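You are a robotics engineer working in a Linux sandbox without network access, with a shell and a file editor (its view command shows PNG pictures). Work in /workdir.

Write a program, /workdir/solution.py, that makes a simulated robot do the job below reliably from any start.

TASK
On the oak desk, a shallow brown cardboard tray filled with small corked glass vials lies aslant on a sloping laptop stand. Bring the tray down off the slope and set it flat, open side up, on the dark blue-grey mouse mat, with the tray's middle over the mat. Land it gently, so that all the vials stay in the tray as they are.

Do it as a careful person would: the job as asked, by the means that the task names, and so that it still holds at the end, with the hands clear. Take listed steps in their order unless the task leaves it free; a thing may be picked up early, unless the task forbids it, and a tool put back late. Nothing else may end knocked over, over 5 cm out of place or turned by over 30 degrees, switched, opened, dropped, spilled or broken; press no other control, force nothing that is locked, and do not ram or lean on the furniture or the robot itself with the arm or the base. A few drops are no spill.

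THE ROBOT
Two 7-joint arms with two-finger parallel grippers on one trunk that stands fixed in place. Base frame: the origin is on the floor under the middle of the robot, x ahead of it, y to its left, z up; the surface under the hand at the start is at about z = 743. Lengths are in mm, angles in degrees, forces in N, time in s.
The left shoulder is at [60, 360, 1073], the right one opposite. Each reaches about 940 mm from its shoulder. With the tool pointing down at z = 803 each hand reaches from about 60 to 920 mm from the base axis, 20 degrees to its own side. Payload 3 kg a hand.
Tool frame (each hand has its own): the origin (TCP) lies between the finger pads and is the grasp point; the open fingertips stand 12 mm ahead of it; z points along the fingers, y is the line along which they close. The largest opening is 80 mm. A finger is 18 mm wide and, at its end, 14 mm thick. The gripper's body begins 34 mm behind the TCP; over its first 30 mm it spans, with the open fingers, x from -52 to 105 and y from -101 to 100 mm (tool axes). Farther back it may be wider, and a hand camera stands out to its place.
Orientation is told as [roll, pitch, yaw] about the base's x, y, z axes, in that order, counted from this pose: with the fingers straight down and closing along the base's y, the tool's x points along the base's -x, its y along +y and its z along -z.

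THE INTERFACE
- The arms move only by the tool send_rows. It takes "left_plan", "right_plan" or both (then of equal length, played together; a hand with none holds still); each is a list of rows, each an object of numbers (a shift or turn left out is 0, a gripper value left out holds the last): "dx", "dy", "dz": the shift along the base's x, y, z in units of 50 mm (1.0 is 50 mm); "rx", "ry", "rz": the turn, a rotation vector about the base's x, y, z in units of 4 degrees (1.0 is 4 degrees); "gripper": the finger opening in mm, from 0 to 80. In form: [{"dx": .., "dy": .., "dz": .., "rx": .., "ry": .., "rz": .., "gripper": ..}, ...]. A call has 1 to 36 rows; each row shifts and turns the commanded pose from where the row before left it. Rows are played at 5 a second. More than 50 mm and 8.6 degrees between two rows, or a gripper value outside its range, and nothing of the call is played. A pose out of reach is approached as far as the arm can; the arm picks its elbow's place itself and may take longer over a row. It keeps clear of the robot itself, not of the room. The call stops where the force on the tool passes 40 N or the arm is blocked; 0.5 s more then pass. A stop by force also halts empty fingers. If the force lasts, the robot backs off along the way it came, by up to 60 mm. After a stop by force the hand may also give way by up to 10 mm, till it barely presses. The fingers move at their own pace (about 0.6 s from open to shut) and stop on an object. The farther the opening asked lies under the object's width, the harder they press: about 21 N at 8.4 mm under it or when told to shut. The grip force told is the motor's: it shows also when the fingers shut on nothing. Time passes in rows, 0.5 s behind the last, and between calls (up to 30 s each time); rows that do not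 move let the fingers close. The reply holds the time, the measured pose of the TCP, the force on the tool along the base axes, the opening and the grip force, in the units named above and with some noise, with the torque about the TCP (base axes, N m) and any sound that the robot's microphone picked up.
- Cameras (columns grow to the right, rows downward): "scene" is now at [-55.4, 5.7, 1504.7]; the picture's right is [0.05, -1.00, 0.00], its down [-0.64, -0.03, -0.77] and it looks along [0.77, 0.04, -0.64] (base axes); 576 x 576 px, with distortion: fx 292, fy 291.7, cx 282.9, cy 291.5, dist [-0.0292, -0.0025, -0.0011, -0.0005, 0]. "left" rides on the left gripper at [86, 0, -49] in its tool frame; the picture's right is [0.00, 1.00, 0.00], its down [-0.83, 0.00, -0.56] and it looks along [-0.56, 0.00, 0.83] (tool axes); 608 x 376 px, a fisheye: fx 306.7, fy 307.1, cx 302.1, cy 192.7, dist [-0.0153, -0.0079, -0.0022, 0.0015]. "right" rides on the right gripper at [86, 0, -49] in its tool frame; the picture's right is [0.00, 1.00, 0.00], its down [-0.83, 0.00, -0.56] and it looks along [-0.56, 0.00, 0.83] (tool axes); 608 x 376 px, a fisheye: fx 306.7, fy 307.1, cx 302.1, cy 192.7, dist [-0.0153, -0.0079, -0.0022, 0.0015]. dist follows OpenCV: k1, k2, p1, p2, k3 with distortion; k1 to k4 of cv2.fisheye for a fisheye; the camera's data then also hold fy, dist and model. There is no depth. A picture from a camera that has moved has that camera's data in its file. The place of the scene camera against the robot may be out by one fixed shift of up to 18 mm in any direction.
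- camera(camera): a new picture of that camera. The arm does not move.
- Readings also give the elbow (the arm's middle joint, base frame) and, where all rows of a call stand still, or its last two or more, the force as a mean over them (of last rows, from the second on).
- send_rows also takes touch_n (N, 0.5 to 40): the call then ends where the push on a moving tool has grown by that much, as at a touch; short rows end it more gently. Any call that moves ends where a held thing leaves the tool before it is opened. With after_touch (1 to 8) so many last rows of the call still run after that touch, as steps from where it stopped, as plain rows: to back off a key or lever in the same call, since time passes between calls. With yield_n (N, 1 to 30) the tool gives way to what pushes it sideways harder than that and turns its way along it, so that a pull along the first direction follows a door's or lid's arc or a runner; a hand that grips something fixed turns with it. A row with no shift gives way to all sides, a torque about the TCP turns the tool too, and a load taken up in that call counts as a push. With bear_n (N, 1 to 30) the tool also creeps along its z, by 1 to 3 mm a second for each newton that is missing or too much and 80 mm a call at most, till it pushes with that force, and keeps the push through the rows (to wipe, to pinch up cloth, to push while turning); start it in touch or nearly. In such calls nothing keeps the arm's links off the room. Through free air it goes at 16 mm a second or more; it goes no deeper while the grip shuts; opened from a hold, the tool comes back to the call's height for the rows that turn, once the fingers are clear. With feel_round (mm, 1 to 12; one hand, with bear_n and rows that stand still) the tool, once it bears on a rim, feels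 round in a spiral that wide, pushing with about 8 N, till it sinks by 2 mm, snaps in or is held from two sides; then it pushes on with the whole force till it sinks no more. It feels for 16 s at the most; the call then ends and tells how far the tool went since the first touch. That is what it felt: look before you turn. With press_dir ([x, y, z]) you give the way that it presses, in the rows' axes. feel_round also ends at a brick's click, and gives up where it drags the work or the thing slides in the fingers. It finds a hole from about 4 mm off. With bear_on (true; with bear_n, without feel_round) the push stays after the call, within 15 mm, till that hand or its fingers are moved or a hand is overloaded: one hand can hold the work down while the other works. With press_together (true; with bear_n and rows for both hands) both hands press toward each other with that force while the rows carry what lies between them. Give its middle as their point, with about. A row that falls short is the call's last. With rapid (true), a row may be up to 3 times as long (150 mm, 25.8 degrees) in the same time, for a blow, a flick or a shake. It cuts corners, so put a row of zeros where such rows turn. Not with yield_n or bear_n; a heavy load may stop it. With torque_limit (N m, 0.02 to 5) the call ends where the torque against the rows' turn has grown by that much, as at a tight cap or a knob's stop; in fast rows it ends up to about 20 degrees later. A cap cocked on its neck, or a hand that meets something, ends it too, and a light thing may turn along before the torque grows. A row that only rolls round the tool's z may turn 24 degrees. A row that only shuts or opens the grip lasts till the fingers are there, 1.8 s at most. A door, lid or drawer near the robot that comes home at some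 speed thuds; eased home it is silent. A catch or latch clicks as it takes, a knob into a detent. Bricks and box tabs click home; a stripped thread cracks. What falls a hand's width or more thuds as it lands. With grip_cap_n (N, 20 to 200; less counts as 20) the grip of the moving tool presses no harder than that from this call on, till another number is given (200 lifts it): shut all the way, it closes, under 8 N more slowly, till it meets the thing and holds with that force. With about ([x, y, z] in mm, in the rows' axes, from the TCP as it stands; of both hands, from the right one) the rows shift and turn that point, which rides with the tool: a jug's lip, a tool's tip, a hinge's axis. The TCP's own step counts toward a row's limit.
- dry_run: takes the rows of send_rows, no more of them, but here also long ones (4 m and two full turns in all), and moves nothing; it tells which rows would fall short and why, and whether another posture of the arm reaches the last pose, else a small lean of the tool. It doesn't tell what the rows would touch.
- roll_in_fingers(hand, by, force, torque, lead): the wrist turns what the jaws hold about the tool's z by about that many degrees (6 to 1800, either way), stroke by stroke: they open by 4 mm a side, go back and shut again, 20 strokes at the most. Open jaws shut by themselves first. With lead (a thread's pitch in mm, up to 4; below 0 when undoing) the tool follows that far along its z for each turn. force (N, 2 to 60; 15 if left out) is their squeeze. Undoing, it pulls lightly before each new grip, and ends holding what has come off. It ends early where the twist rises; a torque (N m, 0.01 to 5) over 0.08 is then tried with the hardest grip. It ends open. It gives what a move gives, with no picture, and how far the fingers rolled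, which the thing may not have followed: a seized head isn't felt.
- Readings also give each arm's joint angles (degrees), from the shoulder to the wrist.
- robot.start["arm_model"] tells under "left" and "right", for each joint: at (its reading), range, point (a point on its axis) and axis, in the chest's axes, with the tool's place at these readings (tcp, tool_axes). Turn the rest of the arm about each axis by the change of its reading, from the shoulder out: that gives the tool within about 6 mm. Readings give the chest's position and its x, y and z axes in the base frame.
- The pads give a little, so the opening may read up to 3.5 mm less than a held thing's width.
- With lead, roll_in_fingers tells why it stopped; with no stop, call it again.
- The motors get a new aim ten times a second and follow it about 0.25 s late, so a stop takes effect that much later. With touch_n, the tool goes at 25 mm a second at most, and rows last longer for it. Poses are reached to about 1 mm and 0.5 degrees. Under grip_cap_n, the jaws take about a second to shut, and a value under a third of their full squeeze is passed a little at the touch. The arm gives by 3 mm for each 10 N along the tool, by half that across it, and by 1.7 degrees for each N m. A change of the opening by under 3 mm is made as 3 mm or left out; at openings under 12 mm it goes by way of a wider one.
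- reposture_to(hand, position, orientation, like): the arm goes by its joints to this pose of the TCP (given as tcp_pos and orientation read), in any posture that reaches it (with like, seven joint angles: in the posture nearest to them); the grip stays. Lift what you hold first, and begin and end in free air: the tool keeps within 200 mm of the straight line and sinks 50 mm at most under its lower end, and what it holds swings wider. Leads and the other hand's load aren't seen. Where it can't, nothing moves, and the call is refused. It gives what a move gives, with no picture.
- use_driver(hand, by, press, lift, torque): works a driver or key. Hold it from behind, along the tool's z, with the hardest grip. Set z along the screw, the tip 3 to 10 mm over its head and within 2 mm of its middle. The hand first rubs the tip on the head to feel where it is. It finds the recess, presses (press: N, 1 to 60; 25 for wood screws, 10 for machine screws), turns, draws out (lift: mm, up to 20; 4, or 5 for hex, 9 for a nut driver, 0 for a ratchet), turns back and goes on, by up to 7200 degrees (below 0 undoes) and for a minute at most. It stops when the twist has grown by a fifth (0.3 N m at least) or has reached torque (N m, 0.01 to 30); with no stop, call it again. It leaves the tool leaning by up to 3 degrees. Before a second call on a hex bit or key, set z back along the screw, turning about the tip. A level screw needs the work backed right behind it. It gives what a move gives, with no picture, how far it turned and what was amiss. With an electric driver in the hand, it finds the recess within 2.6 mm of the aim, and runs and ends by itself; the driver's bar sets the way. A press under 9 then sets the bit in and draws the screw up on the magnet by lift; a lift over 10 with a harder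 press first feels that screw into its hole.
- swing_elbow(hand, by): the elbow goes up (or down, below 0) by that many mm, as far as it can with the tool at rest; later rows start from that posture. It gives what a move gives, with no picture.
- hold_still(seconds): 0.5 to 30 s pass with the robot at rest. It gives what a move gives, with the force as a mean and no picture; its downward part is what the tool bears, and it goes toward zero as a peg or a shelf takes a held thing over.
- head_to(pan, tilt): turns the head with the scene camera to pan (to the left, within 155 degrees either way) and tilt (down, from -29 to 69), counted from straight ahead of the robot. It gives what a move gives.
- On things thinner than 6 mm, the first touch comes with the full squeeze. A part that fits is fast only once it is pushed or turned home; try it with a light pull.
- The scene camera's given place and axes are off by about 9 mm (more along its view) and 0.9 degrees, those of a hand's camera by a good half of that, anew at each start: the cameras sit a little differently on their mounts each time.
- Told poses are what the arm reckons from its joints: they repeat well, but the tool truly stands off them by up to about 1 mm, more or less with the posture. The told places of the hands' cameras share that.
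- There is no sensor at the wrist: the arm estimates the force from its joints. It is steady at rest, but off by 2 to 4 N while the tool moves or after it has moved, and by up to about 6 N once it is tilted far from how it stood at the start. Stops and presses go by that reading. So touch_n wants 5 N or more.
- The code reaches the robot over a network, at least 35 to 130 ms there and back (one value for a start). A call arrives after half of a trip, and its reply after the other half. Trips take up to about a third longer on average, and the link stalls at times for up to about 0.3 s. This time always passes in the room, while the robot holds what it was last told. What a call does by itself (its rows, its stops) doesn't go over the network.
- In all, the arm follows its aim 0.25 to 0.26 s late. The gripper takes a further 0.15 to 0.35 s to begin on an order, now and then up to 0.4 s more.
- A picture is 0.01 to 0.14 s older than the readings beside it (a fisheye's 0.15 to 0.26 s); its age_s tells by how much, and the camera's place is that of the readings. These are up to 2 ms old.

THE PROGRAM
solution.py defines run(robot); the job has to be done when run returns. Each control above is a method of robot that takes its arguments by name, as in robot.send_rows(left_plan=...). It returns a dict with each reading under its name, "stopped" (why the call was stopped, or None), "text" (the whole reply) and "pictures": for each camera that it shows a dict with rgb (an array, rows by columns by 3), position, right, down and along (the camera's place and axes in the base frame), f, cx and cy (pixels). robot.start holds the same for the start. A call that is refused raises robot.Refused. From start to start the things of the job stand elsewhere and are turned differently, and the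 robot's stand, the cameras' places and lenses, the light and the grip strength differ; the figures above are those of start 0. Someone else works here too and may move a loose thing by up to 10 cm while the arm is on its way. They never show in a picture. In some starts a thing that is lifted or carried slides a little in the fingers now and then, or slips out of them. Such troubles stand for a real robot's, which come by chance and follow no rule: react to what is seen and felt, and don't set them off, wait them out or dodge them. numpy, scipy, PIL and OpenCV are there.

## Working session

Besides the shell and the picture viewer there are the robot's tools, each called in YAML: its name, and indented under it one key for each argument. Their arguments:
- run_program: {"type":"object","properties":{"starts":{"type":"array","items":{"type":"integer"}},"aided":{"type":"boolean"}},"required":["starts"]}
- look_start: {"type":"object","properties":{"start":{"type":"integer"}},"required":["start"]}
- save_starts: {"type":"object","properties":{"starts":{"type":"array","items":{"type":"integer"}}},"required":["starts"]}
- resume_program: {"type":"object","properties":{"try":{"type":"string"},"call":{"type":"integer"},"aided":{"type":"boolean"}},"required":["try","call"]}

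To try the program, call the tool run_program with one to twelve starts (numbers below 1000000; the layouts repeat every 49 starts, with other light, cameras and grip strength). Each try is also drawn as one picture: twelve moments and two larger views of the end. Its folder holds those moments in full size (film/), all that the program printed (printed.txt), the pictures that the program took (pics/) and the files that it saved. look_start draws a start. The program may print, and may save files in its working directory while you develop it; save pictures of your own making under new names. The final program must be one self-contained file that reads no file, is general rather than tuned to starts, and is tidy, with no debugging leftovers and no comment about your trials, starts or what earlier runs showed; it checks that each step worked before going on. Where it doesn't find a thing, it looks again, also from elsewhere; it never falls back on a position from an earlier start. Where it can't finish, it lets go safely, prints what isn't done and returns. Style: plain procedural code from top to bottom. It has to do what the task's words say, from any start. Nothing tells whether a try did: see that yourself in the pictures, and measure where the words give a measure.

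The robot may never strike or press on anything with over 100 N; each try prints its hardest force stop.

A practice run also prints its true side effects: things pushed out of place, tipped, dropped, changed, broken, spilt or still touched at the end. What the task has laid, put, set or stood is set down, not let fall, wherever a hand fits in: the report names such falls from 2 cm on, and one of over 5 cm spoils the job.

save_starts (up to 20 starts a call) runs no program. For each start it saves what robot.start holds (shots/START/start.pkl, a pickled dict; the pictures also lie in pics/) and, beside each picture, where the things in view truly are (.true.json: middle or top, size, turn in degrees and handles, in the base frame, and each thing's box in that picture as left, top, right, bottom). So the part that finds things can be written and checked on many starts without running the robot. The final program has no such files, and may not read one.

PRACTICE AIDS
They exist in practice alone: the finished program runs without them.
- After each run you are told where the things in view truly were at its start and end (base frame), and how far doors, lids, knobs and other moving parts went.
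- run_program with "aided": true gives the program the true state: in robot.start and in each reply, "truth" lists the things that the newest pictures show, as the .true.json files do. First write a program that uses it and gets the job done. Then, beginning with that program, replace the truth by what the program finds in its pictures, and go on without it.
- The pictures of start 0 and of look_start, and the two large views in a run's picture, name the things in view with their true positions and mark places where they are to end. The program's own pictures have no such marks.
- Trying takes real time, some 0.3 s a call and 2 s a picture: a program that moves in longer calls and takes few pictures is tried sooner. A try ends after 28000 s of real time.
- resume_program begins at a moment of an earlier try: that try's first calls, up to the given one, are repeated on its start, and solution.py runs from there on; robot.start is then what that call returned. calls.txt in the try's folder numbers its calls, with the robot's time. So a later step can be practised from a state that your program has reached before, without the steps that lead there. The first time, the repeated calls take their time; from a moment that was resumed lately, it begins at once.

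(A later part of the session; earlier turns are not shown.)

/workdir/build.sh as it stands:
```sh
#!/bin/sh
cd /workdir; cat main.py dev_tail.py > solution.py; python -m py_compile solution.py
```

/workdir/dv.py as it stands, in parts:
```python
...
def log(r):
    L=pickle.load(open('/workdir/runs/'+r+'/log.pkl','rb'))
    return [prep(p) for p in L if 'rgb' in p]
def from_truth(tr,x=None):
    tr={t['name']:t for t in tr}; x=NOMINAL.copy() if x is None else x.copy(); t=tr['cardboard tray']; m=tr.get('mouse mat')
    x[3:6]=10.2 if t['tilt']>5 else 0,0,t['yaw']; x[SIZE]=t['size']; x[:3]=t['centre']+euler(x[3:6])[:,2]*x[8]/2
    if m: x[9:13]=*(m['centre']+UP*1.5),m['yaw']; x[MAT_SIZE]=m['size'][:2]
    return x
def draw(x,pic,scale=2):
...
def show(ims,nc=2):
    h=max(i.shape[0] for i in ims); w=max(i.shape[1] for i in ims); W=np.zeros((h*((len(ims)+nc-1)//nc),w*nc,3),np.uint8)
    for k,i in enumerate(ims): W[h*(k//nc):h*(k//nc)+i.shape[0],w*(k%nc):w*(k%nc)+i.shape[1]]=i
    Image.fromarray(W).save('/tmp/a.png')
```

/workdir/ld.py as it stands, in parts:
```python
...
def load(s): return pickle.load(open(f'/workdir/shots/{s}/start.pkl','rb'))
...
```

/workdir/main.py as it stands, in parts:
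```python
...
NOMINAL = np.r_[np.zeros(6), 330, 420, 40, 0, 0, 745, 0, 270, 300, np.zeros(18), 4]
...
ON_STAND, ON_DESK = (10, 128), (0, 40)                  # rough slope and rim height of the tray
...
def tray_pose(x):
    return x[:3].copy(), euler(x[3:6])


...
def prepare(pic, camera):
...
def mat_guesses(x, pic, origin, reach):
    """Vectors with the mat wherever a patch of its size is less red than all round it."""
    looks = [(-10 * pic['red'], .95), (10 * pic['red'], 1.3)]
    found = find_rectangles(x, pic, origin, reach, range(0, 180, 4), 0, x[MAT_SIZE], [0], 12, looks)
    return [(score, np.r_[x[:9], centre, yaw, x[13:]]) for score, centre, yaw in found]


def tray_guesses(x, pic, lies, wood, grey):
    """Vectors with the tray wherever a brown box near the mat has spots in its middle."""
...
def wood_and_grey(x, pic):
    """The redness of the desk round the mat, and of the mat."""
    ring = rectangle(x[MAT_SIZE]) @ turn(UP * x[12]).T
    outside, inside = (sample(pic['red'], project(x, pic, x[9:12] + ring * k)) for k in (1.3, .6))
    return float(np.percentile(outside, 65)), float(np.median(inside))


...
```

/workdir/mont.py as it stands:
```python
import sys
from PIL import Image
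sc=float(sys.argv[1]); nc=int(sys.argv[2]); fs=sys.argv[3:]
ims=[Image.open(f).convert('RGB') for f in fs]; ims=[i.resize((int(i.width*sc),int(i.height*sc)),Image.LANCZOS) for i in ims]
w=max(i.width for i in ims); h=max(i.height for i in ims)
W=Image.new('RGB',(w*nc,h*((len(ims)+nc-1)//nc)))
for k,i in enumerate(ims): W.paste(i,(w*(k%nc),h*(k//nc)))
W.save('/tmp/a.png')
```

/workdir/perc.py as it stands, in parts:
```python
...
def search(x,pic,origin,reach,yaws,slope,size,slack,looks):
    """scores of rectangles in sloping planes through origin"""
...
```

View /tmp/l985.png

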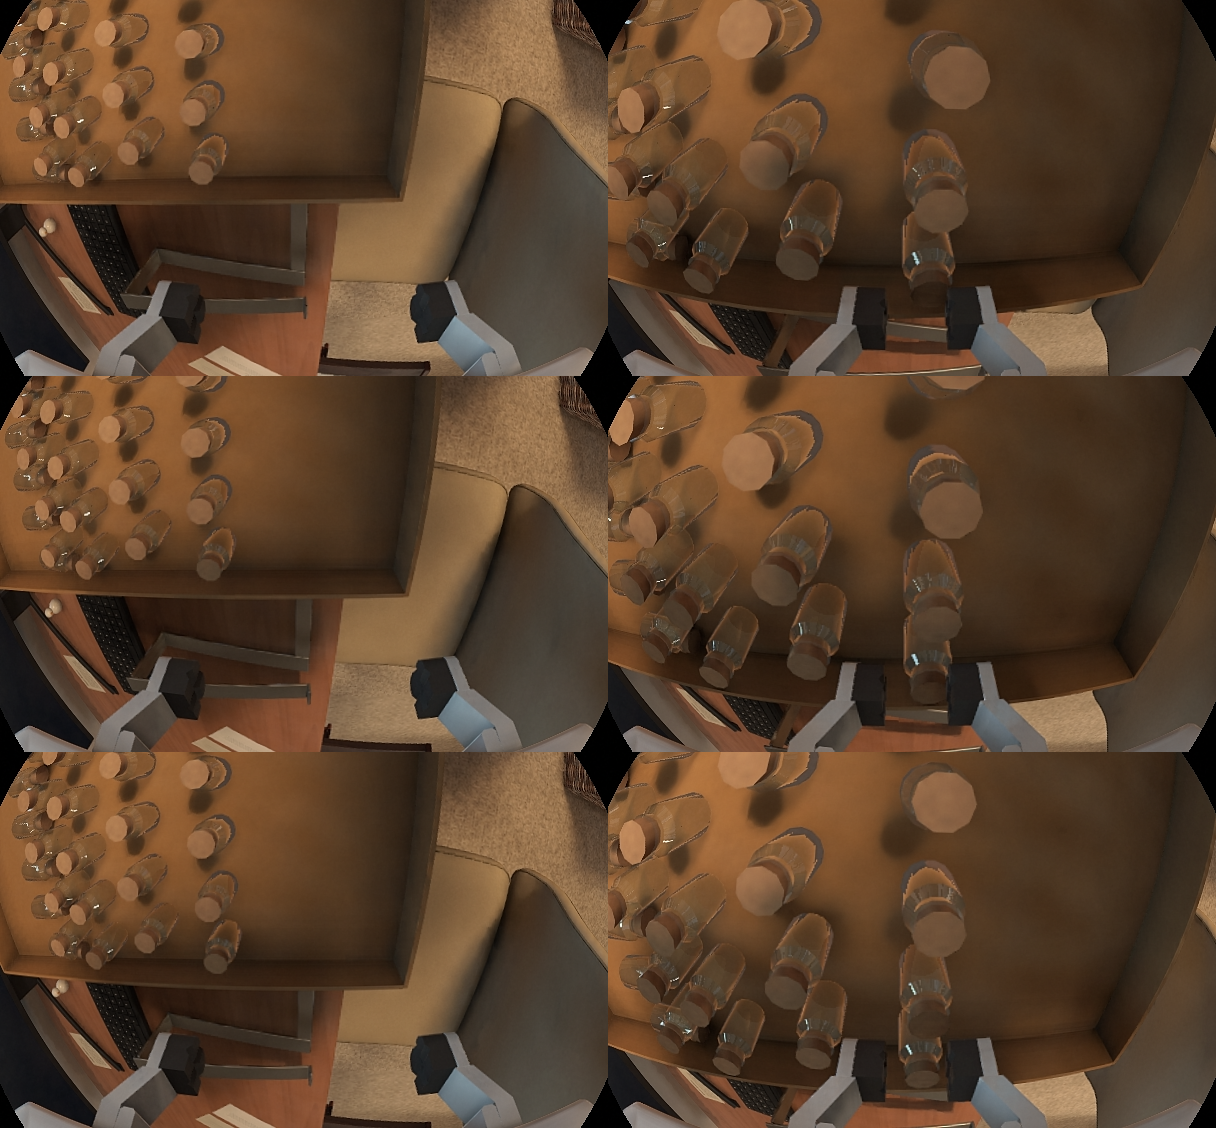

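```bash
cd /workdir
./build.sh; cat dv.py; echo -----; cat t6.py; echo -----; cat t7.py; echo ----; cat t8.py; echo ----; cat summ.py; nproc; ls runs/*/log.pkl | wc -l
```

```text
import sys,pickle,glob,time; sys.path.insert(0,'/workdir')
import main; from main import *
from PIL import Image
cv2.setNumThreads(1)
np.set_printoptions(precision=1,suppress=True,linewidth=200)
def prep(p):
    c=p.get('cam',p.get('camera')); q=prepare(p,'scene'); q['camera']=c; return q
def log(r):
    L=pickle.load(open('/workdir/runs/'+r+'/log.pkl','rb'))
    return [prep(p) for p in L if 'rgb' in p]
def from_truth(tr,x=None):
    tr={t['name']:t for t in tr}; x=NOMINAL.copy() if x is None else x.copy(); t=tr['cardboard tray']; m=tr.get('mouse mat')
    x[3:6]=10.2 if t['tilt']>5 else 0,0,t['yaw']; x[SIZE]=t['size']; x[:3]=t['centre']+euler(x[3:6])[:,2]*x[8]/2
    if m: x[9:13]=*(m['centre']+UP*1.5),m['yaw']; x[MAT_SIZE]=m['size'][:2]
    return x
def draw(x,pic,scale=2):
    im=cv2.resize((255*(pic['rgb']/255.)**.6).astype(np.uint8),None,fx=scale,fy=scale,interpolation=cv2.INTER_CUBIC)
    for t in ('tray','mat'):
        for side,a,b,sg in model_edges(x,pic,t):
            P=model_points(x,t,a+np.linspace(0,1,50)[:,None]*(b-a)); ok=in_picture(pic,project(x,pic,P))&~behind_fingers(x,pic,P)
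            if t=='mat': ok&=~behind_tray(x,pic,P)
            col=(255,255,0) if t=='mat' else [[(255,0,0),(0,255,0)],[(255,0,255),(0,255,255)]][int(a[2]<0)][int(abs(a[3:5]).sum()>0)]
            for p in project(x,pic,P)[ok]: cv2.circle(im,tuple(np.rint((p+.5)*scale-.5).astype(int).tolist()),1,col,-1)
    if 'tool' in pic:
        g=pic['opening']/2
        for s in (1,-1):
            for q in ((8.5,g+9.1,9.6),(8.5,g+9.1,-5.7),(8.5,g,9.6)):
                p=project(x,pic,pic['tool'][0]+pic['tool'][1]@(np.array(q)*[1,s,1])); cv2.circle(im,tuple(np.rint((p+.5)*scale-.5).astype(int).tolist()),3,(255,128,0),-1)
    return im
def show(ims,nc=2):
    h=max(i.shape[0] for i in ims); w=max(i.shape[1] for i in ims); W=np.zeros((h*((len(ims)+nc-1)//nc),w*nc,3),np.uint8)
    for k,i in enumerate(ims): W[h*(k//nc):h*(k//nc)+i.shape[0],w*(k%nc):w*(k%nc)+i.shape[1]]=i
    Image.fromarray(W).save('/tmp/a.png')
-----
import sys,pickle,glob,time; sys.path.insert(0,'/workdir')
import main; from main import *
from perc import from_truth
from multiprocessing import Pool
cv2.setNumThreads(1)
np.set_printoptions(precision=0,suppress=True,linewidth=200)
def prep(p):
    c=p.get('cam',p.get('camera')); q=prepare(p,'scene'); q['camera']=c; return q
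def one(r):
    L=[prep(p) for p in pickle.load(open(r+'/log.pkl','rb'))]; xt=from_truth(L[0]['truth']); t=time.time()
    sc=L[0]; score,x=mat_guesses(NOMINAL,sc,np.array([600,0,745.]),550)[0]
    wood,grey=wood_and_grey(x,sc,sc['red']); G=tray_guesses(x,sc,wood,grey); t1=time.time()
    o='%s mat %.1f | '%(r[5:],score)+' '.join('%.2f%s'%(s,np.r_[(g-xt)[[0,1,2]],(g[5]-xt[5]+180)%360-180]) for s,g in G[:3])
    pics=[sc,L[1],L[3]]
    for p in pics[1:]:
        sh=camera_shift([p])
        for _,g in G: g[MOUNT[p['camera']]][:3]=sh
    F=[fit(g,np.diag(SPREAD**2),pics) for _,g in G[:4]]
    x,cov,m=max(F,key=lambda f:quality(f[2]['tray']))
    cl=(clutter_behind_mat(x,sc)-x[:3])@turn(UP*x[5])
    return o+'\n   %s %s %.0f/%.0fs clutter %d %s'%([round(float(quality(f[2]['tray'])),2) for f in F],(x-xt)[:12],t1-t,time.time()-t1,len(cl),cl[cl[:,1].argmin(),:2] if len(cl) else '')
if __name__=='__main__':
  with Pool(2) as P: print('\n'.join(P.map(one,sorted(glob.glob('runs/009*')+glob.glob('runs/010*')))))
-----
from dv import *
L=log('011_start157'); st=pickle.load(open('runs/011_start157/log.pkl','rb'))[-1]['start']
now.update(st); P=[prepare(st['pictures'][h],h) for h in HANDS]+[L[1],L[2]]
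ims=[]
for p in P:
    x=NOMINAL.copy(); x[:3]=9999; x[9:12]=9999; s=camera_shift([p]); x[MOUNT[p['camera']]][:3]=s; print(p['opening'],s)
    ims.append(draw(x,p,1.3)[330:])
show(ims)
----
from dv import *
import ld,os
from multiprocessing import Pool
def one(r):
    L=log(r); xt=from_truth(L[0]['truth']); n=[i for i,p in enumerate(L) if p.get('opening',80)<20][0]+1
    x0=xt.copy()
    for h in HANDS: x0[MOUNT[h]][:3]=camera_shift([p for p in L if p['camera']==h and p['opening']>70][:2])
    S=SPREAD.copy(); S[:15]=.4; S[21:24]=S[27:30]=3
    x,c,m=fit(x0,np.diag(S**2),L[:n]); return (x-x0)[21:].reshape(2,6)
with Pool(2) as P:
    D=np.array(P.map(one,[r[5:] for r in sorted(glob.glob('runs/009*')+glob.glob('runs/01*'))])).reshape(-1,6); np.set_printoptions(precision=2); print(D.mean(0),D.std(0))
V=[]
for s in range(49):
    tr=ld.truth(s); t=[t for t in tr if t['name']=='cardboard tray'][0]; T=euler([10.2,0,t['yaw']])
    v=[((np.array(q['centre'])-t['centre'])@T,q['tilt']) for q in tr if q['name']=='corked vial']
    near=[(int(t['size'][0]/2-p[0]),int(p[1]),'S' if k<30 else 'L') for p,k in v if t['size'][0]/2-p[0]<(47 if k<30 else 42)]
    if near: print(s,near,end='; ')
----
import sys,glob,re,numpy as np
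for r in sorted(glob.glob('runs/%s_*'%sys.argv[1])):
    L=open(r+'/dev.txt').read().splitlines(); o=[]; prev=''
    for l in L:
        w=l.split()
        if not w: continue
        if w[0]=='look': o.append('look'+w[2][0]+' '+max(re.findall(r'\d+/\d+/\d+',l) or ['0'],key=lambda s:sum(map(int,s.split('/')))))
        if w[0]=='take': o.append('%s%s:%s %s q%s'%(w[2][0],re.search(r"'(\w)",l)[1],w[4][:-1],(re.search(r'g\[.*?\]',prev) or [''])[0][1:],re.search(r'q0(\.\d+)',prev)[1]))
        if w[0]=='pull_for' and float(w[2]): o.append('pull%d'%float(w[2]))
        if w[0]=='landing': o.append('land'+re.sub(r'[ .]+',' ',' '.join(w[2:])))
        if w[0]=='feel_down': o.append('feel'+''.join(w[2:]))
        if w[0]=='!!': o.append(l[:150])
        prev=l
    q=[float(v) for v in re.findall(r' q(0\.\d+)',' '.join(L))]
    n=int(r.split('start')[1]); print(n,'L%d'%(n%49),' | '.join(o),'minq',min(q or [0]))
2
97
```

run_program:
  starts: [985,987]
  aided: true

```text
start 985: the program ran to its end; ended at 406 s after 145 calls; force stops 0; side effects: vial tray tipped; vial tipped; vial tipped; vial tipped; vial tipped; vial tipped; picture: runs/040_start985/film.png
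truly, at the start (base frame, mm): cardboard tray middle [874.0, 408.0, 864.0], turned -134.0 degrees; mouse mat middle [645.0, 55.0, 755.0], turned -37.0 degrees; corked vial middle [752.0, 402.0, 857.0], turned -135.0 degrees; corked vial middle [783.0, 348.0, 868.0], turned -134.0 degrees; corked vial middle [782.0, 432.0, 857.0], turned -133.0 degrees; corked vial middle [813.0, 378.0, 868.0], turned -134.0 degrees; corked vial middle [813.0, 461.0, 857.0], turned -135.0 degrees
truly, at the end (base frame, mm): cardboard tray middle [515.0, 391.0, 252.0], turned -133.0 degrees; mouse mat middle [645.0, 55.0, 755.0], turned -37.0 degrees
truly, parts that move: desk lamp shade turns from -10 (shut) to 45 (open) degrees: -0 at the start, -0 to -0 on the way, -0 at the end; desk lamp upper arm turns from -30 (shut) to 40 (open) degrees: -0 at the start, -0 to -0 on the way, -0 at the end; desk lamp lower arm turns from -30 (shut) to 20 (open) degrees: -0 at the start, -0 to -0 on the way, -0 at the end
Trouble: the tray is not where it was
Trouble: the tray is not where it was
Trouble: the tray is not where it was
Trouble: the tray is out of reach of the left hand
Trouble: the tray and the mat were not both found
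Trouble: the tray and the mat were not both found
Trouble: the tray and the mat were not both found
Not done: the tray is not flat on the mouse mat.

start 987: the program ran to its end; ended at 227 s after 102 calls; force stops 0; side effects: vial was pushed out of place; picture: runs/040_start987/film.png
truly, at the start (base frame, mm): cardboard tray middle [942.0, -251.0, 856.0], turned -174.0 degrees; mouse mat middle [520.0, -303.0, 747.0], turned -11.0 degrees; desk lamp shade middle [568.0, -705.0, 1059.0], turned to -0.0 degrees (shut -10.0, open 45.0); desk lamp upper arm middle [473.0, -735.0, 1115.0], turned to -0.0 degrees (shut -30.0, open 40.0); desk lamp lower arm middle [475.0, -735.0, 930.0], turned to -0.0 degrees (shut -30.0, open 20.0); desk lamp switch middle [499.0, -676.0, 783.0], turned to -0.0 degrees (shut 0.0, open 50.0); wide monitor power button middle [685.0, -672.0, 861.0], slid to -0.0 (shut 0.0, open 3.0); corked vial middle [805.0, -305.0, 858.0], turned -141.0 degrees; corked vial middle [832.0, -186.0, 851.0], turned -176.0 degrees
truly, at the end (base frame, mm): cardboard tray middle [520.0, -304.0, 768.0], turned -159.0 degrees; mouse mat middle [520.0, -303.0, 747.0], turned -11.0 degrees; desk lamp upper arm middle [473.0, -735.0, 1115.0], turned to -0.0 degrees (shut -30.0, open 40.0); desk lamp shade middle [568.0, -705.0, 1059.0], turned to -0.0 degrees (shut -10.0, open 45.0)
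truly, parts that move: desk lamp shade turns from -10 (shut) to 45 (open) degrees: -0 at the start, -0 to -0 on the way, -0 at the end; desk lamp upper arm turns from -30 (shut) to 40 (open) degrees: -0 at the start, -0 to -0 on the way, -0 at the end; desk lamp lower arm turns from -30 (shut) to 20 (open) degrees: -0 at the start, -0 to -0 on the way, -0 at the end; desk lamp switch turns from 0 (shut) to 50 (open) degrees: -0 at the start, -0 to -0 on the way, -0 at the end; wide monitor power button slides from 0 (shut) to 3 (open) mm: -0 at the start, -0 to -0 on the way, -0 at the end
Trouble: the right hand did not get the wall
Trouble: the right hand did not get the wall
The tray lies flat on the mouse mat.
```

```bash
cd /workdir; cut -c1-260 runs/040_start985/dev.txt; echo; cut -c1-900 runs/040_start987/dev.txt
```

```text
look t26 True e[-13 132 -17] y-1 s[ 29 -47   0] m[  4  -7 -11] 29/25/32 45/55/53 26/16/29
track t32 e[-16 133 -14] y-0 s[ 26 -48   0] m[ 1 -5 -4] g[ -2.9 -12. ] w3.99 q0.64 sides [[0.7, 0.3, '-', '-']] tilt [ 9.6 -1.3]
track t34 e[ -9 131  -5] y-1 s[ 21 -52  -1] m[-1 -4 -2] g[ 1.9 -1.2] w3.83 q0.65 sides [[0.6, 0.4, '-', '-'], [0.8, '-', '-', '-']] tilt [10.2 -1.8]
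take t43 left ['side', -62, -1] o3.5/30 F[-0.4  0.8  0.1]
pull_for t43 240.0
track t57 e[-10 133  -9] y0 s[ 19 -52  -1] m[ 3 -2 -2] g[-4.1 -1. ] w3.92 q0.40 sides [[0.4, 0.2, 0.6, 0.6]] tilt [10.6 -4.2]
track t60 e[ -9 134  -9] y0 s[ 19 -52  -1] m[ 3 -2 -2] g[-3.3 -2.4] w3.92 q0.30 sides [[0.4, 0.1, '-', 0.6], [0.1, '-', '-', '-']] tilt [10.6 -4.2]
!! t60 the tray is not where it was ['<module>', 'run', 'run', 'take_with_both_hands', 'take'] "t: 60.4\nleft_tcp_pos: [643.7, 81.6, 896.5]\nleft_orientation: [-1.8, -10.3, -44.4]\nleft_ft_force: [0.1, 2.5, -2.9]\nleft_mean force: [0.21, 2.39, -2.92]\nleft_wri
! take t60 the tray is not where it was [['0.39', '0.07']]
pull_for t65 0.0
track t67 e[-10 133  -8] y-1 s[ 18 -53  -1] m[ 3 -2 -2] g[ 1.5 -1.2] w3.92 q0.39 sides [[0.4, 0.2, '-', 0.6]] tilt [10.6 -4. ]
track t69 e[-11 132  -9] y-1 s[ 18 -53  -1] m[ 3 -2 -2] g[ 0.7 -2.4] w3.92 q0.28 sides [[0.4, 0.1, '-', 0.6], [0.1, 0.1, '-', '-']] tilt [10.6 -4. ]
!! t69 the tray is not where it was ['<module>', 'run', 'run', 'take_with_both_hands', 'take'] "t: 69.0\nleft_tcp_pos: [643.6, 81.3, 896.4]\nleft_orientation: [-1.6, -10.3, -44.3]\nleft_ft_force: [-0.2, 1.6, -3.0]\nleft_mean force: [-0.23, 1.47, -3.08]\nleft_w
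! take t69 the tray is not where it was [['0.41', '0.08']]
pull_for t74 0.0
track t75 e[-10 133  -8] y-1 s[ 18 -52  -1] m[ 3 -2 -2] g[ 0.7 -1.4] w3.99 q0.37 sides [[0.4, 0.1, '-', 0.5]] tilt [10.7 -4. ]
track t78 e[-10 133  -8] y-1 s[ 18 -52  -1] m[ 3 -2 -2] g[ 0.  -1.5] w3.99 q0.27 sides [[0.4, 0.2, '-', 0.5], [0.1, 0.1, '-', '-']] tilt [10.7 -4. ]
!! t78 the tray is not where it was ['<module>', 'run', 'run', 'take_with_both_hands', 'take'] "t: 77.6\nleft_tcp_pos: [643.6, 81.2, 896.3]\nleft_orientation: [-1.6, -10.3, -44.3]\nleft_ft_force: [-0.5, 1.9, -2.8]\nleft_mean force: [-0.41, 1.78, -2.79]\nleft_w
! take t78 the tray is not where it was [['0.39', '0.07']]
look t126 False  37/42/13 40/0/41 43/39/19 32/18/12 32/32/24
look t151 False  39/38/15 42/0/42 46/35/20 34/23/22 34/35/19
look t176 True e[ 538 -130  542] y93 s[  9 -45   2] m[10 24  1] 44/30/19 44/47/47 41/29/25 28/0/5 34/39/27
!! t176 the tray is out of reach of the left hand ['<module>', 'run', 'run', 'take_with_both_hands', 'take'] "t: 176.4\nleft_tcp_pos: [330.3, 430.3, 1280.2]\nleft_orientation: [0.1, -0.1, 0.1]\nleft_ft_force: [0.2, 1.0, -0.2]\nleft_mean force: [0.07, 0.96, -0.
! take t176 the tray is out of reach of the left hand []
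look t202 False  36/40/11 39/0/35 43/41/17 34/17/10 46/27/4
look t227 False  40/38/11 34/0/40 35/11/19 48/37/14 44/40/17
look t254 False  40/29/30 45/51/37 38/27/30 40/29/16 44/41/41
!! t254 the tray and the mat were not both found ['_run_module_as_main', '_run_code', '<module>', 'run', 'run', 'survey'] "t: 253.8\nleft_tcp_pos: [330.5, 429.7, 1278.9]\nleft_orientation: [0.3, -0.3, 0.1]\nleft_ft_force: [-0.2, 1.9, -0.1]\nleft_mean force: [-
look t279 False  40/36/11 34/6/33 31/15/11 50/28/1 49/30/3
look t304 False  40/27/19 31/15/32 40/0/40 45/38/15 46/30/4
look t330 False  42/30/23 29/24/24 45/48/37 39/24/36 42/43/40
!! t330 the tray and the mat were not both found ['_run_module_as_main', '_run_code', '<module>', 'run', 'run', 'survey'] "t: 329.9\nleft_tcp_pos: [329.9, 430.2, 1280.3]\nleft_orientation: [0.1, -0.1, 0.0]\nleft_ft_force: [0.2, 1.8, 0.9]\nleft_mean force: [0.1
look t355 False  39/38/12 36/1/44 38/18/39 43/30/17 38/50/25
look t380 False  41/40/14 33/12/22 44/21/12 52/34/5 44/37/18
look t406 False  39/30/16 33/23/21 45/47/43 44/25/17 44/54/39
!! t406 the tray and the mat were not both found ['_run_module_as_main', '_run_code', '<module>', 'run', 'run', 'survey'] "t: 405.5\nleft_tcp_pos: [330.0, 429.9, 1279.9]\nleft_orientation: [0.5, -0.4, 0.1]\nleft_ft_force: [0.9, 1.2, 0.7]\nleft_mean force: [0.9

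look t27 True e[-1  4 -2] y-0 s[2 2 0] m[ 0 -5 -5] 66/77/74 68/71/41 65/72/72
track t33 e[-2  3  0] y0 s[1 1 0] m[ 1 -1 -2] g[-1.6 -0.3] w4.17 q0.75 sides [[0.8, 0.8, '-', 0.8]] tilt [10.   0.1]
track t36 e[0 1 0] y-0 s[-2 -1  0] m[ 2 -1  0] g[-0.8  1.2] w3.83 q0.72 sides [[0.7, 0.7, '-', 0.8], [0.5, 0.9, '-', '-']] tilt [10.2 -0.1]
!! t48 the right hand did not get the wall ['<module>', 'run', 'run', 'take_with_both_hands', 'take'] "t: 47.9\nleft_tcp_pos: [329.2, 430.1, 1279.8]\nleft_orientation: [-0.2, 0.0, -0.2]\nleft_ft_force: [0.4, 0.8, 2.1]\nleft_mean force: [0.41, 0.85, 2.02]\nleft_wrist_torque: [-0.02, 0.12, 0.14]\nleft_opening: 79.9\nleft_grasp_force: 0.0\nleft_joint angles: [17.4, -51.0, -17.0, 128.2, -13.2, 101.3, 3.7]\nleft_elbow: [-120.0, 442.1, 1333.0]\nright_tcp_pos: [781.2, -400.4, 892.0]\nright_orientation: [0.3, 10.0, 96.0]\nright_ft_force: [1.7, 0.3, -0.7]\nright_mean force: [1.68, 0.37, -0.65]\nright_wrist_torque: [-0.1, -0.1, 0.04]\nright_opening: 4.4\nright_grasp_force: 2.4\nright_joint angles: [4.1, 41.8, -6.8, 84.4, -6.8, 53.2, -92.9]\nright_elbow: [332.1, -349.8, 1253.9]\nright joints allow a turn about the tool's z of: [240.0, -130.0]\nchest position: [-0.1, 0.1, 1073.0]\nchest axes: [[1.0,
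! take t48 the right hand did not get the wall [['0.70', '0.72']]
look t81 True e[ 0  4 -1] y-0 s[0 0 0] m[ 0 -4 -1] 66/77/74 64/75/72 53/53/54 56/43/31 65/76/74
track t88 e[-1  2 -2] y0 s[-1  0  0] m[ 2 -2 -1] g[-2.1 -1.7] w4.32 q0.77 sides [[0.8, 0.8, '-', 0.9]] tilt [ 9.9 -0.3]
track t91 e[0 3 0] y-0 s[-2 -1 -1] m[ 2 -1  0] g[-0.9  2.3] w4.44 q0.82 sides [[0.8, 0.7, '-', 0.9], [0.9, 1.0, '-', '-']] tilt [10.2 -0.4]
!! t102 the right hand did not get the wall ['<module>', 'run', 'run', 'take_with_both_hands', 'take'] "t: 102.5\nleft_tcp_pos: [329.3, 429.7, 1279.9]\nleft_orientation: [-0.1, 0.0, -0.2]\nleft_ft_force: [0.5, 0.1, 1.6]\nleft_mean force: [0.47, 0.07, 1.56]\nleft_wrist_torque: [0.07, 0.07, 0.01]\nleft_opening: 79.9\nleft_grasp_force: 0.0\nleft_joint angles: [17.4, -51.0, -16.9, 128.2, -13.2, 101.3, 3.7]\nleft_elbow: [-119.9, 441.0, 1333.0]\nright_tcp_pos: [778.8, -379.2, 888.4]\nright_orientation: [0.5, 10.3, 96.0]\nright_ft_force: [1.0, -0.2, 0.1]\nright_mean force: [1.16, -0.21, 0.12]\nright_wrist_torque: [-0.01, -0.05, -0.07]\nright_opening: 4.4\nright_grasp_force: 3.2\nright_joint angles: [4.9, 41.7, -5.6, 84.9, -8.1, 53.3, -90.4]\nright_elbow: [330.9, -345.1, 1254.1]\nright joints allow a turn about the tool's z of: [230.0, -130.0]\nchest position: [-0.1, 0.1, 1073.0]\nchest axes: [[
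! take t102 the right hand did not get the wall [['0.74', '0.92']]
look t135 True e[ 0  3 -1] y0 s[0 1 0] m[-2 -3 -3] 68/77/71 64/59/52 49/30/43 64/76/71 64/75/73
track t142 e[-1 -1 -2] y0 s[-1  0  0] m[ 1 -1 -1] g[-1.6 -1.8] w4.33 q0.77 sides [[0.8, 0.9, '-', 0.9]] tilt [10.1 -0.2]
track t145 e[2 0 0] y-0 s[-4 -2  0] m[ 1 -1  0] g[-0.3  2.1] w4.41 q0.80 sides [[0.8, 0.7, '-', 0.9], [0.9, '-', '-', '-']] tilt [10.3 -0.4]
take t159 right ['side', 93, 1] o4.1/22 F[1.3 0.  0.1]
pull_for t159 257.0
track t173 e[-1 -1  2] y-0 s[-2 -2  0] m[ 1 -1  0] g[-0.2  0.4] w4.01 q0.74 sides [['-', '-', 0.7, 0.8]] tilt [10.5 -0.9]
track t175 e[-2  0  1] y-0 s[-2 -1  0] m[ 1 -1  0] g[-0.7 -2.3] w3.81 q0.69 sides [['-', '-', 0.6, 0.9], ['-', '-', '-', 0.5]] tilt [10.6 -1.1]
take t183 left ['low', -96, 1] o3.7/22 F[2.2 2.4 1.3]
track_mat t183 e[-2 -1  1] y-0 s[-2 -1  0] m[ 1 -1  0] [9, 9, 8, 3, 6]
landing t186 [0. 0.] spin 15
track t191 e[-1  2  4] y-0 s[-1 -2  0] m[ 1 -1  0] g[-2.2 -4.8] w3.59 q0.71 sides [[0.8, '-', '-', '-'], ['-', '-', '-', 0.7]] tilt [12.6  0.1]
track_mat t191 e[-1  2  4] y-0 s[-1 -2  0] m[ 1 -1  0] [2, 1, 3, 0, 2]
feel_down t215 [(2.2, 5, 163), (-0.2, 6, 103)]
track t226 e[-1  0  2] y-0 s[ 0 -1  0] m[ 1 -1  0] g[-1.3  1.9] w4.20 q0.78 sides [['-', '-', 0.8, 0.8], [0.8, '-', 0.8, '-']] tilt [0.4 0.1]
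track_mat t226 e[-1  0  2] y-0 s[ 0 -1  0] m[ 1 -1  0] [0, 0, 1, 0, 0]
```

```bash
cd /workdir && cat > u1.py <<'E'
from dv import *
L=log('040_start985'); xt=from_truth(L[0]['truth']); sc=L[0]
score,x=mat_guesses(NOMINAL,sc,np.array([600,0,745.]),550)[0]
col=wood_and_grey(x,sc); print(score,col)
G=tray_guesses(x,sc,[ON_STAND],*col)
for g in G: print((g[:3]-xt[:3])@tray_pose(xt)[1], g[5]-xt[5])
xe=L[3]['x']
show([draw(xe,sc,2)[200:760,100:900]]+[draw(xe,p,1.3) for p in L[1:4]])
E
python u1.py
```

```text
5.540082 (0.6831426024436951, -0.04185141995549202)
[-215.5  217.7  -50. ] 98.0
[-69.6 148.5 -37.6] -2.0
[-198.5   98.6  -28.6] 106.0
```

View /tmp/a.png

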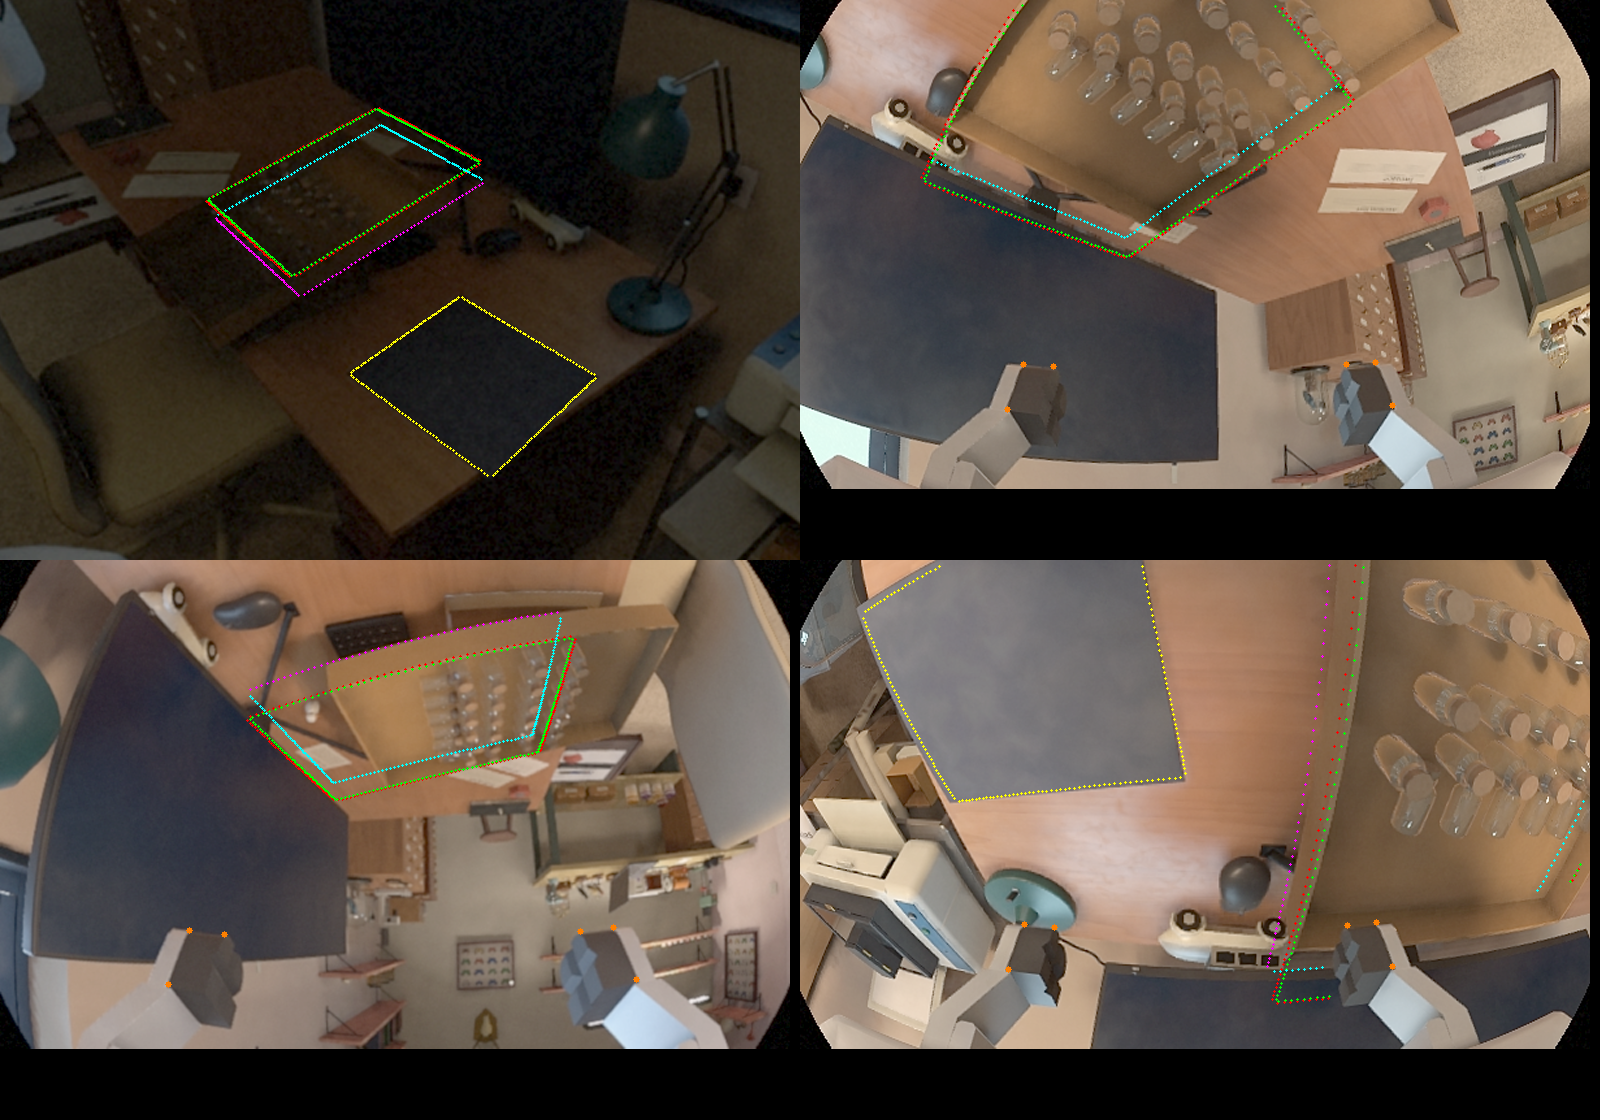

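```bash
cd /workdir
cat > sv.py <<'E'
"""Survey pictures of any run, rebuilt from its pics folder."""
from dv import *
import json,os
_L=pickle.load(open('/workdir/runs/040_start985/log.pkl','rb'))[1]
CAM=_L['tool'][1].T@_L['axes']; OFF=(np.array(_L['position'])-_L['tool'][0])@_L['tool'][1]
def pic(f,opening=79.9):
    p=json.load(open(f[:-3]+'json')); p['rgb']=np.array(Image.open(f).convert('RGB')); c=f.split('_')[-1][:-4]
    p['position']=np.array(p['position']); p.setdefault('model','pinhole'); q=prepare(p,'scene'); q['camera']=c
    if c!='scene':
        T=q['axes']@CAM.T; q.update(tool=(p['position']-T@OFF,T),opening=opening)
    return q
def survey_pics(r):
    F=sorted(f for f in glob.glob('/workdir/runs/%s/pics/*.png'%r) if '/000_' not in f)[:3]
    return [pic(f) for f in F] if [f.split('_')[-1][:-4] for f in F]==['scene','left','right'] else None
def all_runs():
    seen={}
    for r in sorted(os.listdir('/workdir/runs')):
        if int(r[:3])>=11 and 'start' in r:
            F=sorted(f for f in glob.glob('/workdir/runs/%s/pics/*.png'%r) if '/000_' not in f)[:3]
            if [f.split('_')[-1][:-4] for f in F]==['scene','left','right']: seen.setdefault(int(r.split('start')[1]),r)
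    return seen
E
cat > u2.py <<'E'
from sv import *
R=all_runs(); print(len(R),OFF)
out=[]
for s,r in R.items():
    P=survey_pics(r); g=P[0]['rgb'][150:400,100:450].mean(-1)
    out.append((np.median(g),s,[int(np.median(p['rgb'].mean(-1))) for p in P[1:]]))
out.sort(); print([(int(a),b,c) for a,b,c in out[:15]]); print(np.percentile([o[0] for o in out],[5,25,50,75,95,100]))
print(sorted(R)); print(sorted(map(int,os.listdir('shots'))))
E
python u2.py; cat runs/040_start985/pics/003_scene.json; ls runs/040_start985/pics | head; python mont.py 1 2 runs/040_start985/pics/000_scene.png runs/040_start985/pics/003_scene.png
```

```text
79 [ 85.3  -0.3 -49.5]
[(6, 985, [65, 65]), (50, 538, [74, 61]), (52, 536, [50, 57]), (53, 127943, [56, 62]), (55, 240, [62, 69]), (59, 498, [68, 81]), (61, 231, [62, 57]), (61, 499, [64, 84]), (63, 234, [65, 52]), (63, 496, [72, 75]), (64, 991, [66, 66]), (65, 252, [64, 67]), (65, 500, [63, 65]), (65, 597, [77, 79]), (65, 273, [63, 66])]
[ 55.1  67.7  73.   78.3  87.1 106.7]
[203, 205, 216, 217, 218, 219, 220, 221, 222, 224, 225, 226, 227, 228, 230, 231, 233, 234, 235, 236, 238, 240, 241, 243, 252, 254, 273, 301, 490, 491, 492, 493, 494, 495, 496, 497, 498, 499, 500, 501, 502, 503, 504, 505, 506, 507, 508, 509, 517, 523, 526, 531, 533, 536, 538, 546, 548, 597, 980, 981, 985, 986, 987, 988, 989, 990, 991, 1000, 1001, 1002, 15059, 127943, 249942, 473638, 531926, 583460, 703251, 844709, 980149]
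[0, 1, 2, 3, 4, 5, 6, 7, 8, 9, 10, 11, 12, 13, 14, 15, 16, 17, 18, 19, 20, 21, 22, 23, 24, 25, 26, 27, 28, 29, 30, 31, 32, 33, 34, 35, 36, 37, 38, 39, 40, 41, 42, 43, 44, 45, 46, 47, 48, 49, 50, 51, 55, 56, 59, 98]
{"position": [-64.1, 11.1, 1491.4], "right": [0.1108, -0.9938, 0.0], "down": [-0.7287, -0.0812, -0.68], "along": [0.6758, 0.0753, -0.7332], "f": 320.5, "cx": 282.9, "cy": 291.5, "fy": 320.1, "dist": [-0.0292, -0.0025, -0.0011, -0.0005, 0], "model": "radial", "age_s": 0.026}000_left.json
000_left.png
000_right.json
000_right.png
000_scene.json
000_scene.png
003_scene.json
003_scene.png
006_left.json
006_left.png
```

View /tmp/a.png

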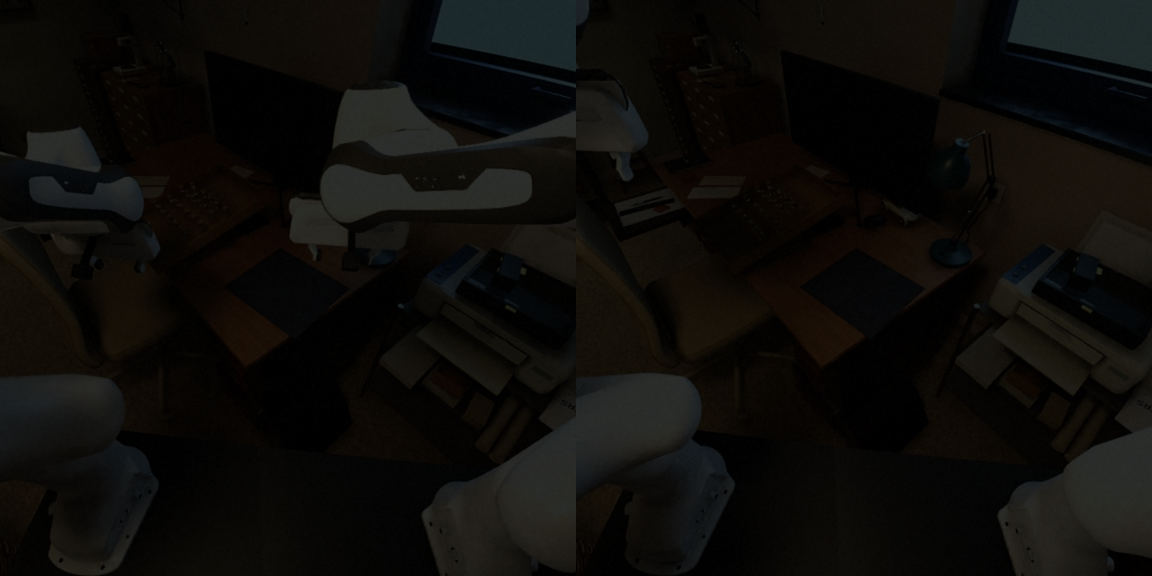

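```bash
cd /workdir && cat > u3.py <<'E'
import glob,numpy as np,cv2,re,pickle,os,sys
C=pickle.load(open('/tmp/stat.pkl','rb')) if os.path.exists('/tmp/stat.pkl') else {}
for f in glob.glob('shots/*/pics/000_*.png')+glob.glob('runs/*/pics/000_*.png'):
    m=re.search(r'(\d+)/pics/000_(\w+).png',f)
    if not m: continue
    k=int(m[1]),m[2]
    if k in C: continue
    im=cv2.imread(f)[...,::-1].astype(np.float32); h,w=im.shape[:2]; im=im[h//8:-h//8,w//6:-w//6]; g=im.mean(-1)
    hi=g-cv2.medianBlur(g,3); a=cv2.GaussianBlur(g,(0,0),.6); b=cv2.GaussianBlur(g,(0,0),2.5)
    gr=lambda z:np.percentile(np.hypot(*np.gradient(z)),99.5)
    C[k]=(g.mean(),np.percentile(g,99),abs(hi).mean(),gr(a)/gr(b),np.log(im[...,0].mean()/im[...,2].mean()),f)
pickle.dump(C,open('/tmp/stat.pkl','wb'))
for cams in (['scene'],['left','right']):
    K=[k for k in C if k[1] in cams]; print(cams,len(K))
    for i,n in enumerate(['mean','p99','noise','sharp','red']):
        K.sort(key=lambda k:C[k][i]); s=lambda ks:' '.join('%d%s:%.3g'%(k[0],k[1][0],C[k][i]) for k in ks)
        print(' ',n,s(K[:7 if i==0 else 4]),'| med %.3g |'%C[K[len(K)//2]][i],s(K[-4:]))
E
python u3.py
```

```text
['scene'] 135
  mean 985s:9.63 50s:62 38s:62.6 533s:64.3 17s:65.7 0s:66.7 538s:67.3 | med 86.1 | 497s:104 20s:110 243s:115 531s:116
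  p99 985s:44.3 50s:191 240s:192 538s:197 | med 247 | 497s:255 20s:255 243s:255 531s:255
  noise 985s:0.424 499s:0.599 494s:0.63 980s:0.699 | med 1.24 | 21s:1.9 493s:1.9 35s:1.92 3s:2
  sharp 533s:2.01 19s:2.14 494s:2.19 473638s:2.21 | med 2.55 | 51s:2.81 249942s:2.83 3s:2.83 59s:2.9
  red 18s:0.0809 11s:0.115 5s:0.184 21s:0.198 | med 0.344 | 991s:0.547 19s:0.572 28s:0.597 533s:0.631
['left', 'right'] 270
  mean 23l:35.4 990l:51.2 531l:52.1 536l:55.7 46l:56.7 538r:56.8 42l:57.2 | med 77.2 | 205l:102 4r:106 1000l:110 6l:116
  p99 23l:69.7 531l:91.3 538r:100 990l:104 | med 153 | 2r:235 508r:235 254r:243 498r:251
  noise 234r:0.353 23r:0.354 56r:0.363 501r:0.384 | med 0.814 | 14l:1.69 243l:1.8 33l:1.94 6l:2.44
  sharp 225r:1.55 546r:1.6 41r:1.63 224r:1.66 | med 2.14 | 498l:2.89 238l:2.92 17l:2.99 538l:3.26
  red 235r:0.299 495r:0.322 498r:0.342 48r:0.344 | med 0.636 | 222l:1.08 990l:1.13 30r:1.13 10l:1.19
```

save_starts:
  starts: [2000,2001,2002,2003,2004,2005,2006,2007,2008,2009,2010,2011,2012,2013,2014,2015,2016,2017,2018,2019]

```text
shots/2000: start.pkl, pics/000_scene.true.json, pics/000_right.true.json, pics/000_left.true.json
shots/2001: start.pkl, pics/000_scene.true.json, pics/000_right.true.json, pics/000_left.true.json
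shots/2002: start.pkl, pics/000_scene.true.json, pics/000_right.true.json, pics/000_left.true.json
shots/2003: start.pkl, pics/000_scene.true.json, pics/000_right.true.json, pics/000_left.true.json
shots/2004: start.pkl, pics/000_scene.true.json, pics/000_right.true.json, pics/000_left.true.json
shots/2005: start.pkl, pics/000_scene.true.json, pics/000_right.true.json, pics/000_left.true.json
shots/2006: start.pkl, pics/000_scene.true.json, pics/000_right.true.json, pics/000_left.true.json
shots/2007: start.pkl, pics/000_scene.true.json, pics/000_right.true.json, pics/000_left.true.json
shots/2008: start.pkl, pics/000_scene.true.json, pics/000_right.true.json, pics/000_left.true.json
shots/2009: start.pkl, pics/000_scene.true.json, pics/000_right.true.json, pics/000_left.true.json
shots/2010: start.pkl, pics/000_scene.true.json, pics/000_right.true.json, pics/000_left.true.json
shots/2011: start.pkl, pics/000_scene.true.json, pics/000_right.true.json, pics/000_left.true.json
shots/2012: start.pkl, pics/000_scene.true.json, pics/000_right.true.json, pics/000_left.true.json
shots/2013: start.pkl, pics/000_scene.true.json, pics/000_right.true.json, pics/000_left.true.json
shots/2014: start.pkl, pics/000_scene.true.json, pics/000_right.true.json, pics/000_left.true.json
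shots/2015: start.pkl, pics/000_scene.true.json, pics/000_right.true.json, pics/000_left.true.json
shots/2016: start.pkl, pics/000_scene.true.json, pics/000_right.true.json, pics/000_left.true.json
shots/2017: start.pkl, pics/000_scene.true.json, pics/000_right.true.json, pics/000_left.true.json
shots/2018: start.pkl, pics/000_scene.true.json, pics/000_right.true.json, pics/000_left.true.json
shots/2019: start.pkl, pics/000_scene.true.json, pics/000_right.true.json, pics/000_left.true.json
```

save_starts:
  starts: [2020,2021,2022,2023,2024,2025,2026,2027,2028,2029,2030,2031,2032,2033,2034,2035,2036,2037,2038,2039]

```text
shots/2020: start.pkl, pics/000_scene.true.json, pics/000_right.true.json, pics/000_left.true.json
shots/2021: start.pkl, pics/000_scene.true.json, pics/000_right.true.json, pics/000_left.true.json
shots/2022: start.pkl, pics/000_scene.true.json, pics/000_right.true.json, pics/000_left.true.json
shots/2023: start.pkl, pics/000_scene.true.json, pics/000_right.true.json, pics/000_left.true.json
shots/2024: start.pkl, pics/000_scene.true.json, pics/000_right.true.json, pics/000_left.true.json
shots/2025: start.pkl, pics/000_scene.true.json, pics/000_right.true.json, pics/000_left.true.json
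shots/2026: start.pkl, pics/000_scene.true.json, pics/000_right.true.json, pics/000_left.true.json
shots/2027: start.pkl, pics/000_scene.true.json, pics/000_right.true.json, pics/000_left.true.json
shots/2028: start.pkl, pics/000_scene.true.json, pics/000_right.true.json, pics/000_left.true.json
shots/2029: start.pkl, pics/000_scene.true.json, pics/000_right.true.json, pics/000_left.true.json
shots/2030: start.pkl, pics/000_scene.true.json, pics/000_right.true.json, pics/000_left.true.json
shots/2031: start.pkl, pics/000_scene.true.json, pics/000_right.true.json, pics/000_left.true.json
shots/2032: start.pkl, pics/000_scene.true.json, pics/000_right.true.json, pics/000_left.true.json
shots/2033: start.pkl, pics/000_scene.true.json, pics/000_right.true.json, pics/000_left.true.json
shots/2034: start.pkl, pics/000_scene.true.json, pics/000_right.true.json, pics/000_left.true.json
shots/2035: start.pkl, pics/000_scene.true.json, pics/000_right.true.json, pics/000_left.true.json
shots/2036: start.pkl, pics/000_scene.true.json, pics/000_right.true.json, pics/000_left.true.json
shots/2037: start.pkl, pics/000_scene.true.json, pics/000_right.true.json, pics/000_left.true.json
shots/2038: start.pkl, pics/000_scene.true.json, pics/000_right.true.json, pics/000_left.true.json
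shots/2039: start.pkl, pics/000_scene.true.json, pics/000_right.true.json, pics/000_left.true.json
```

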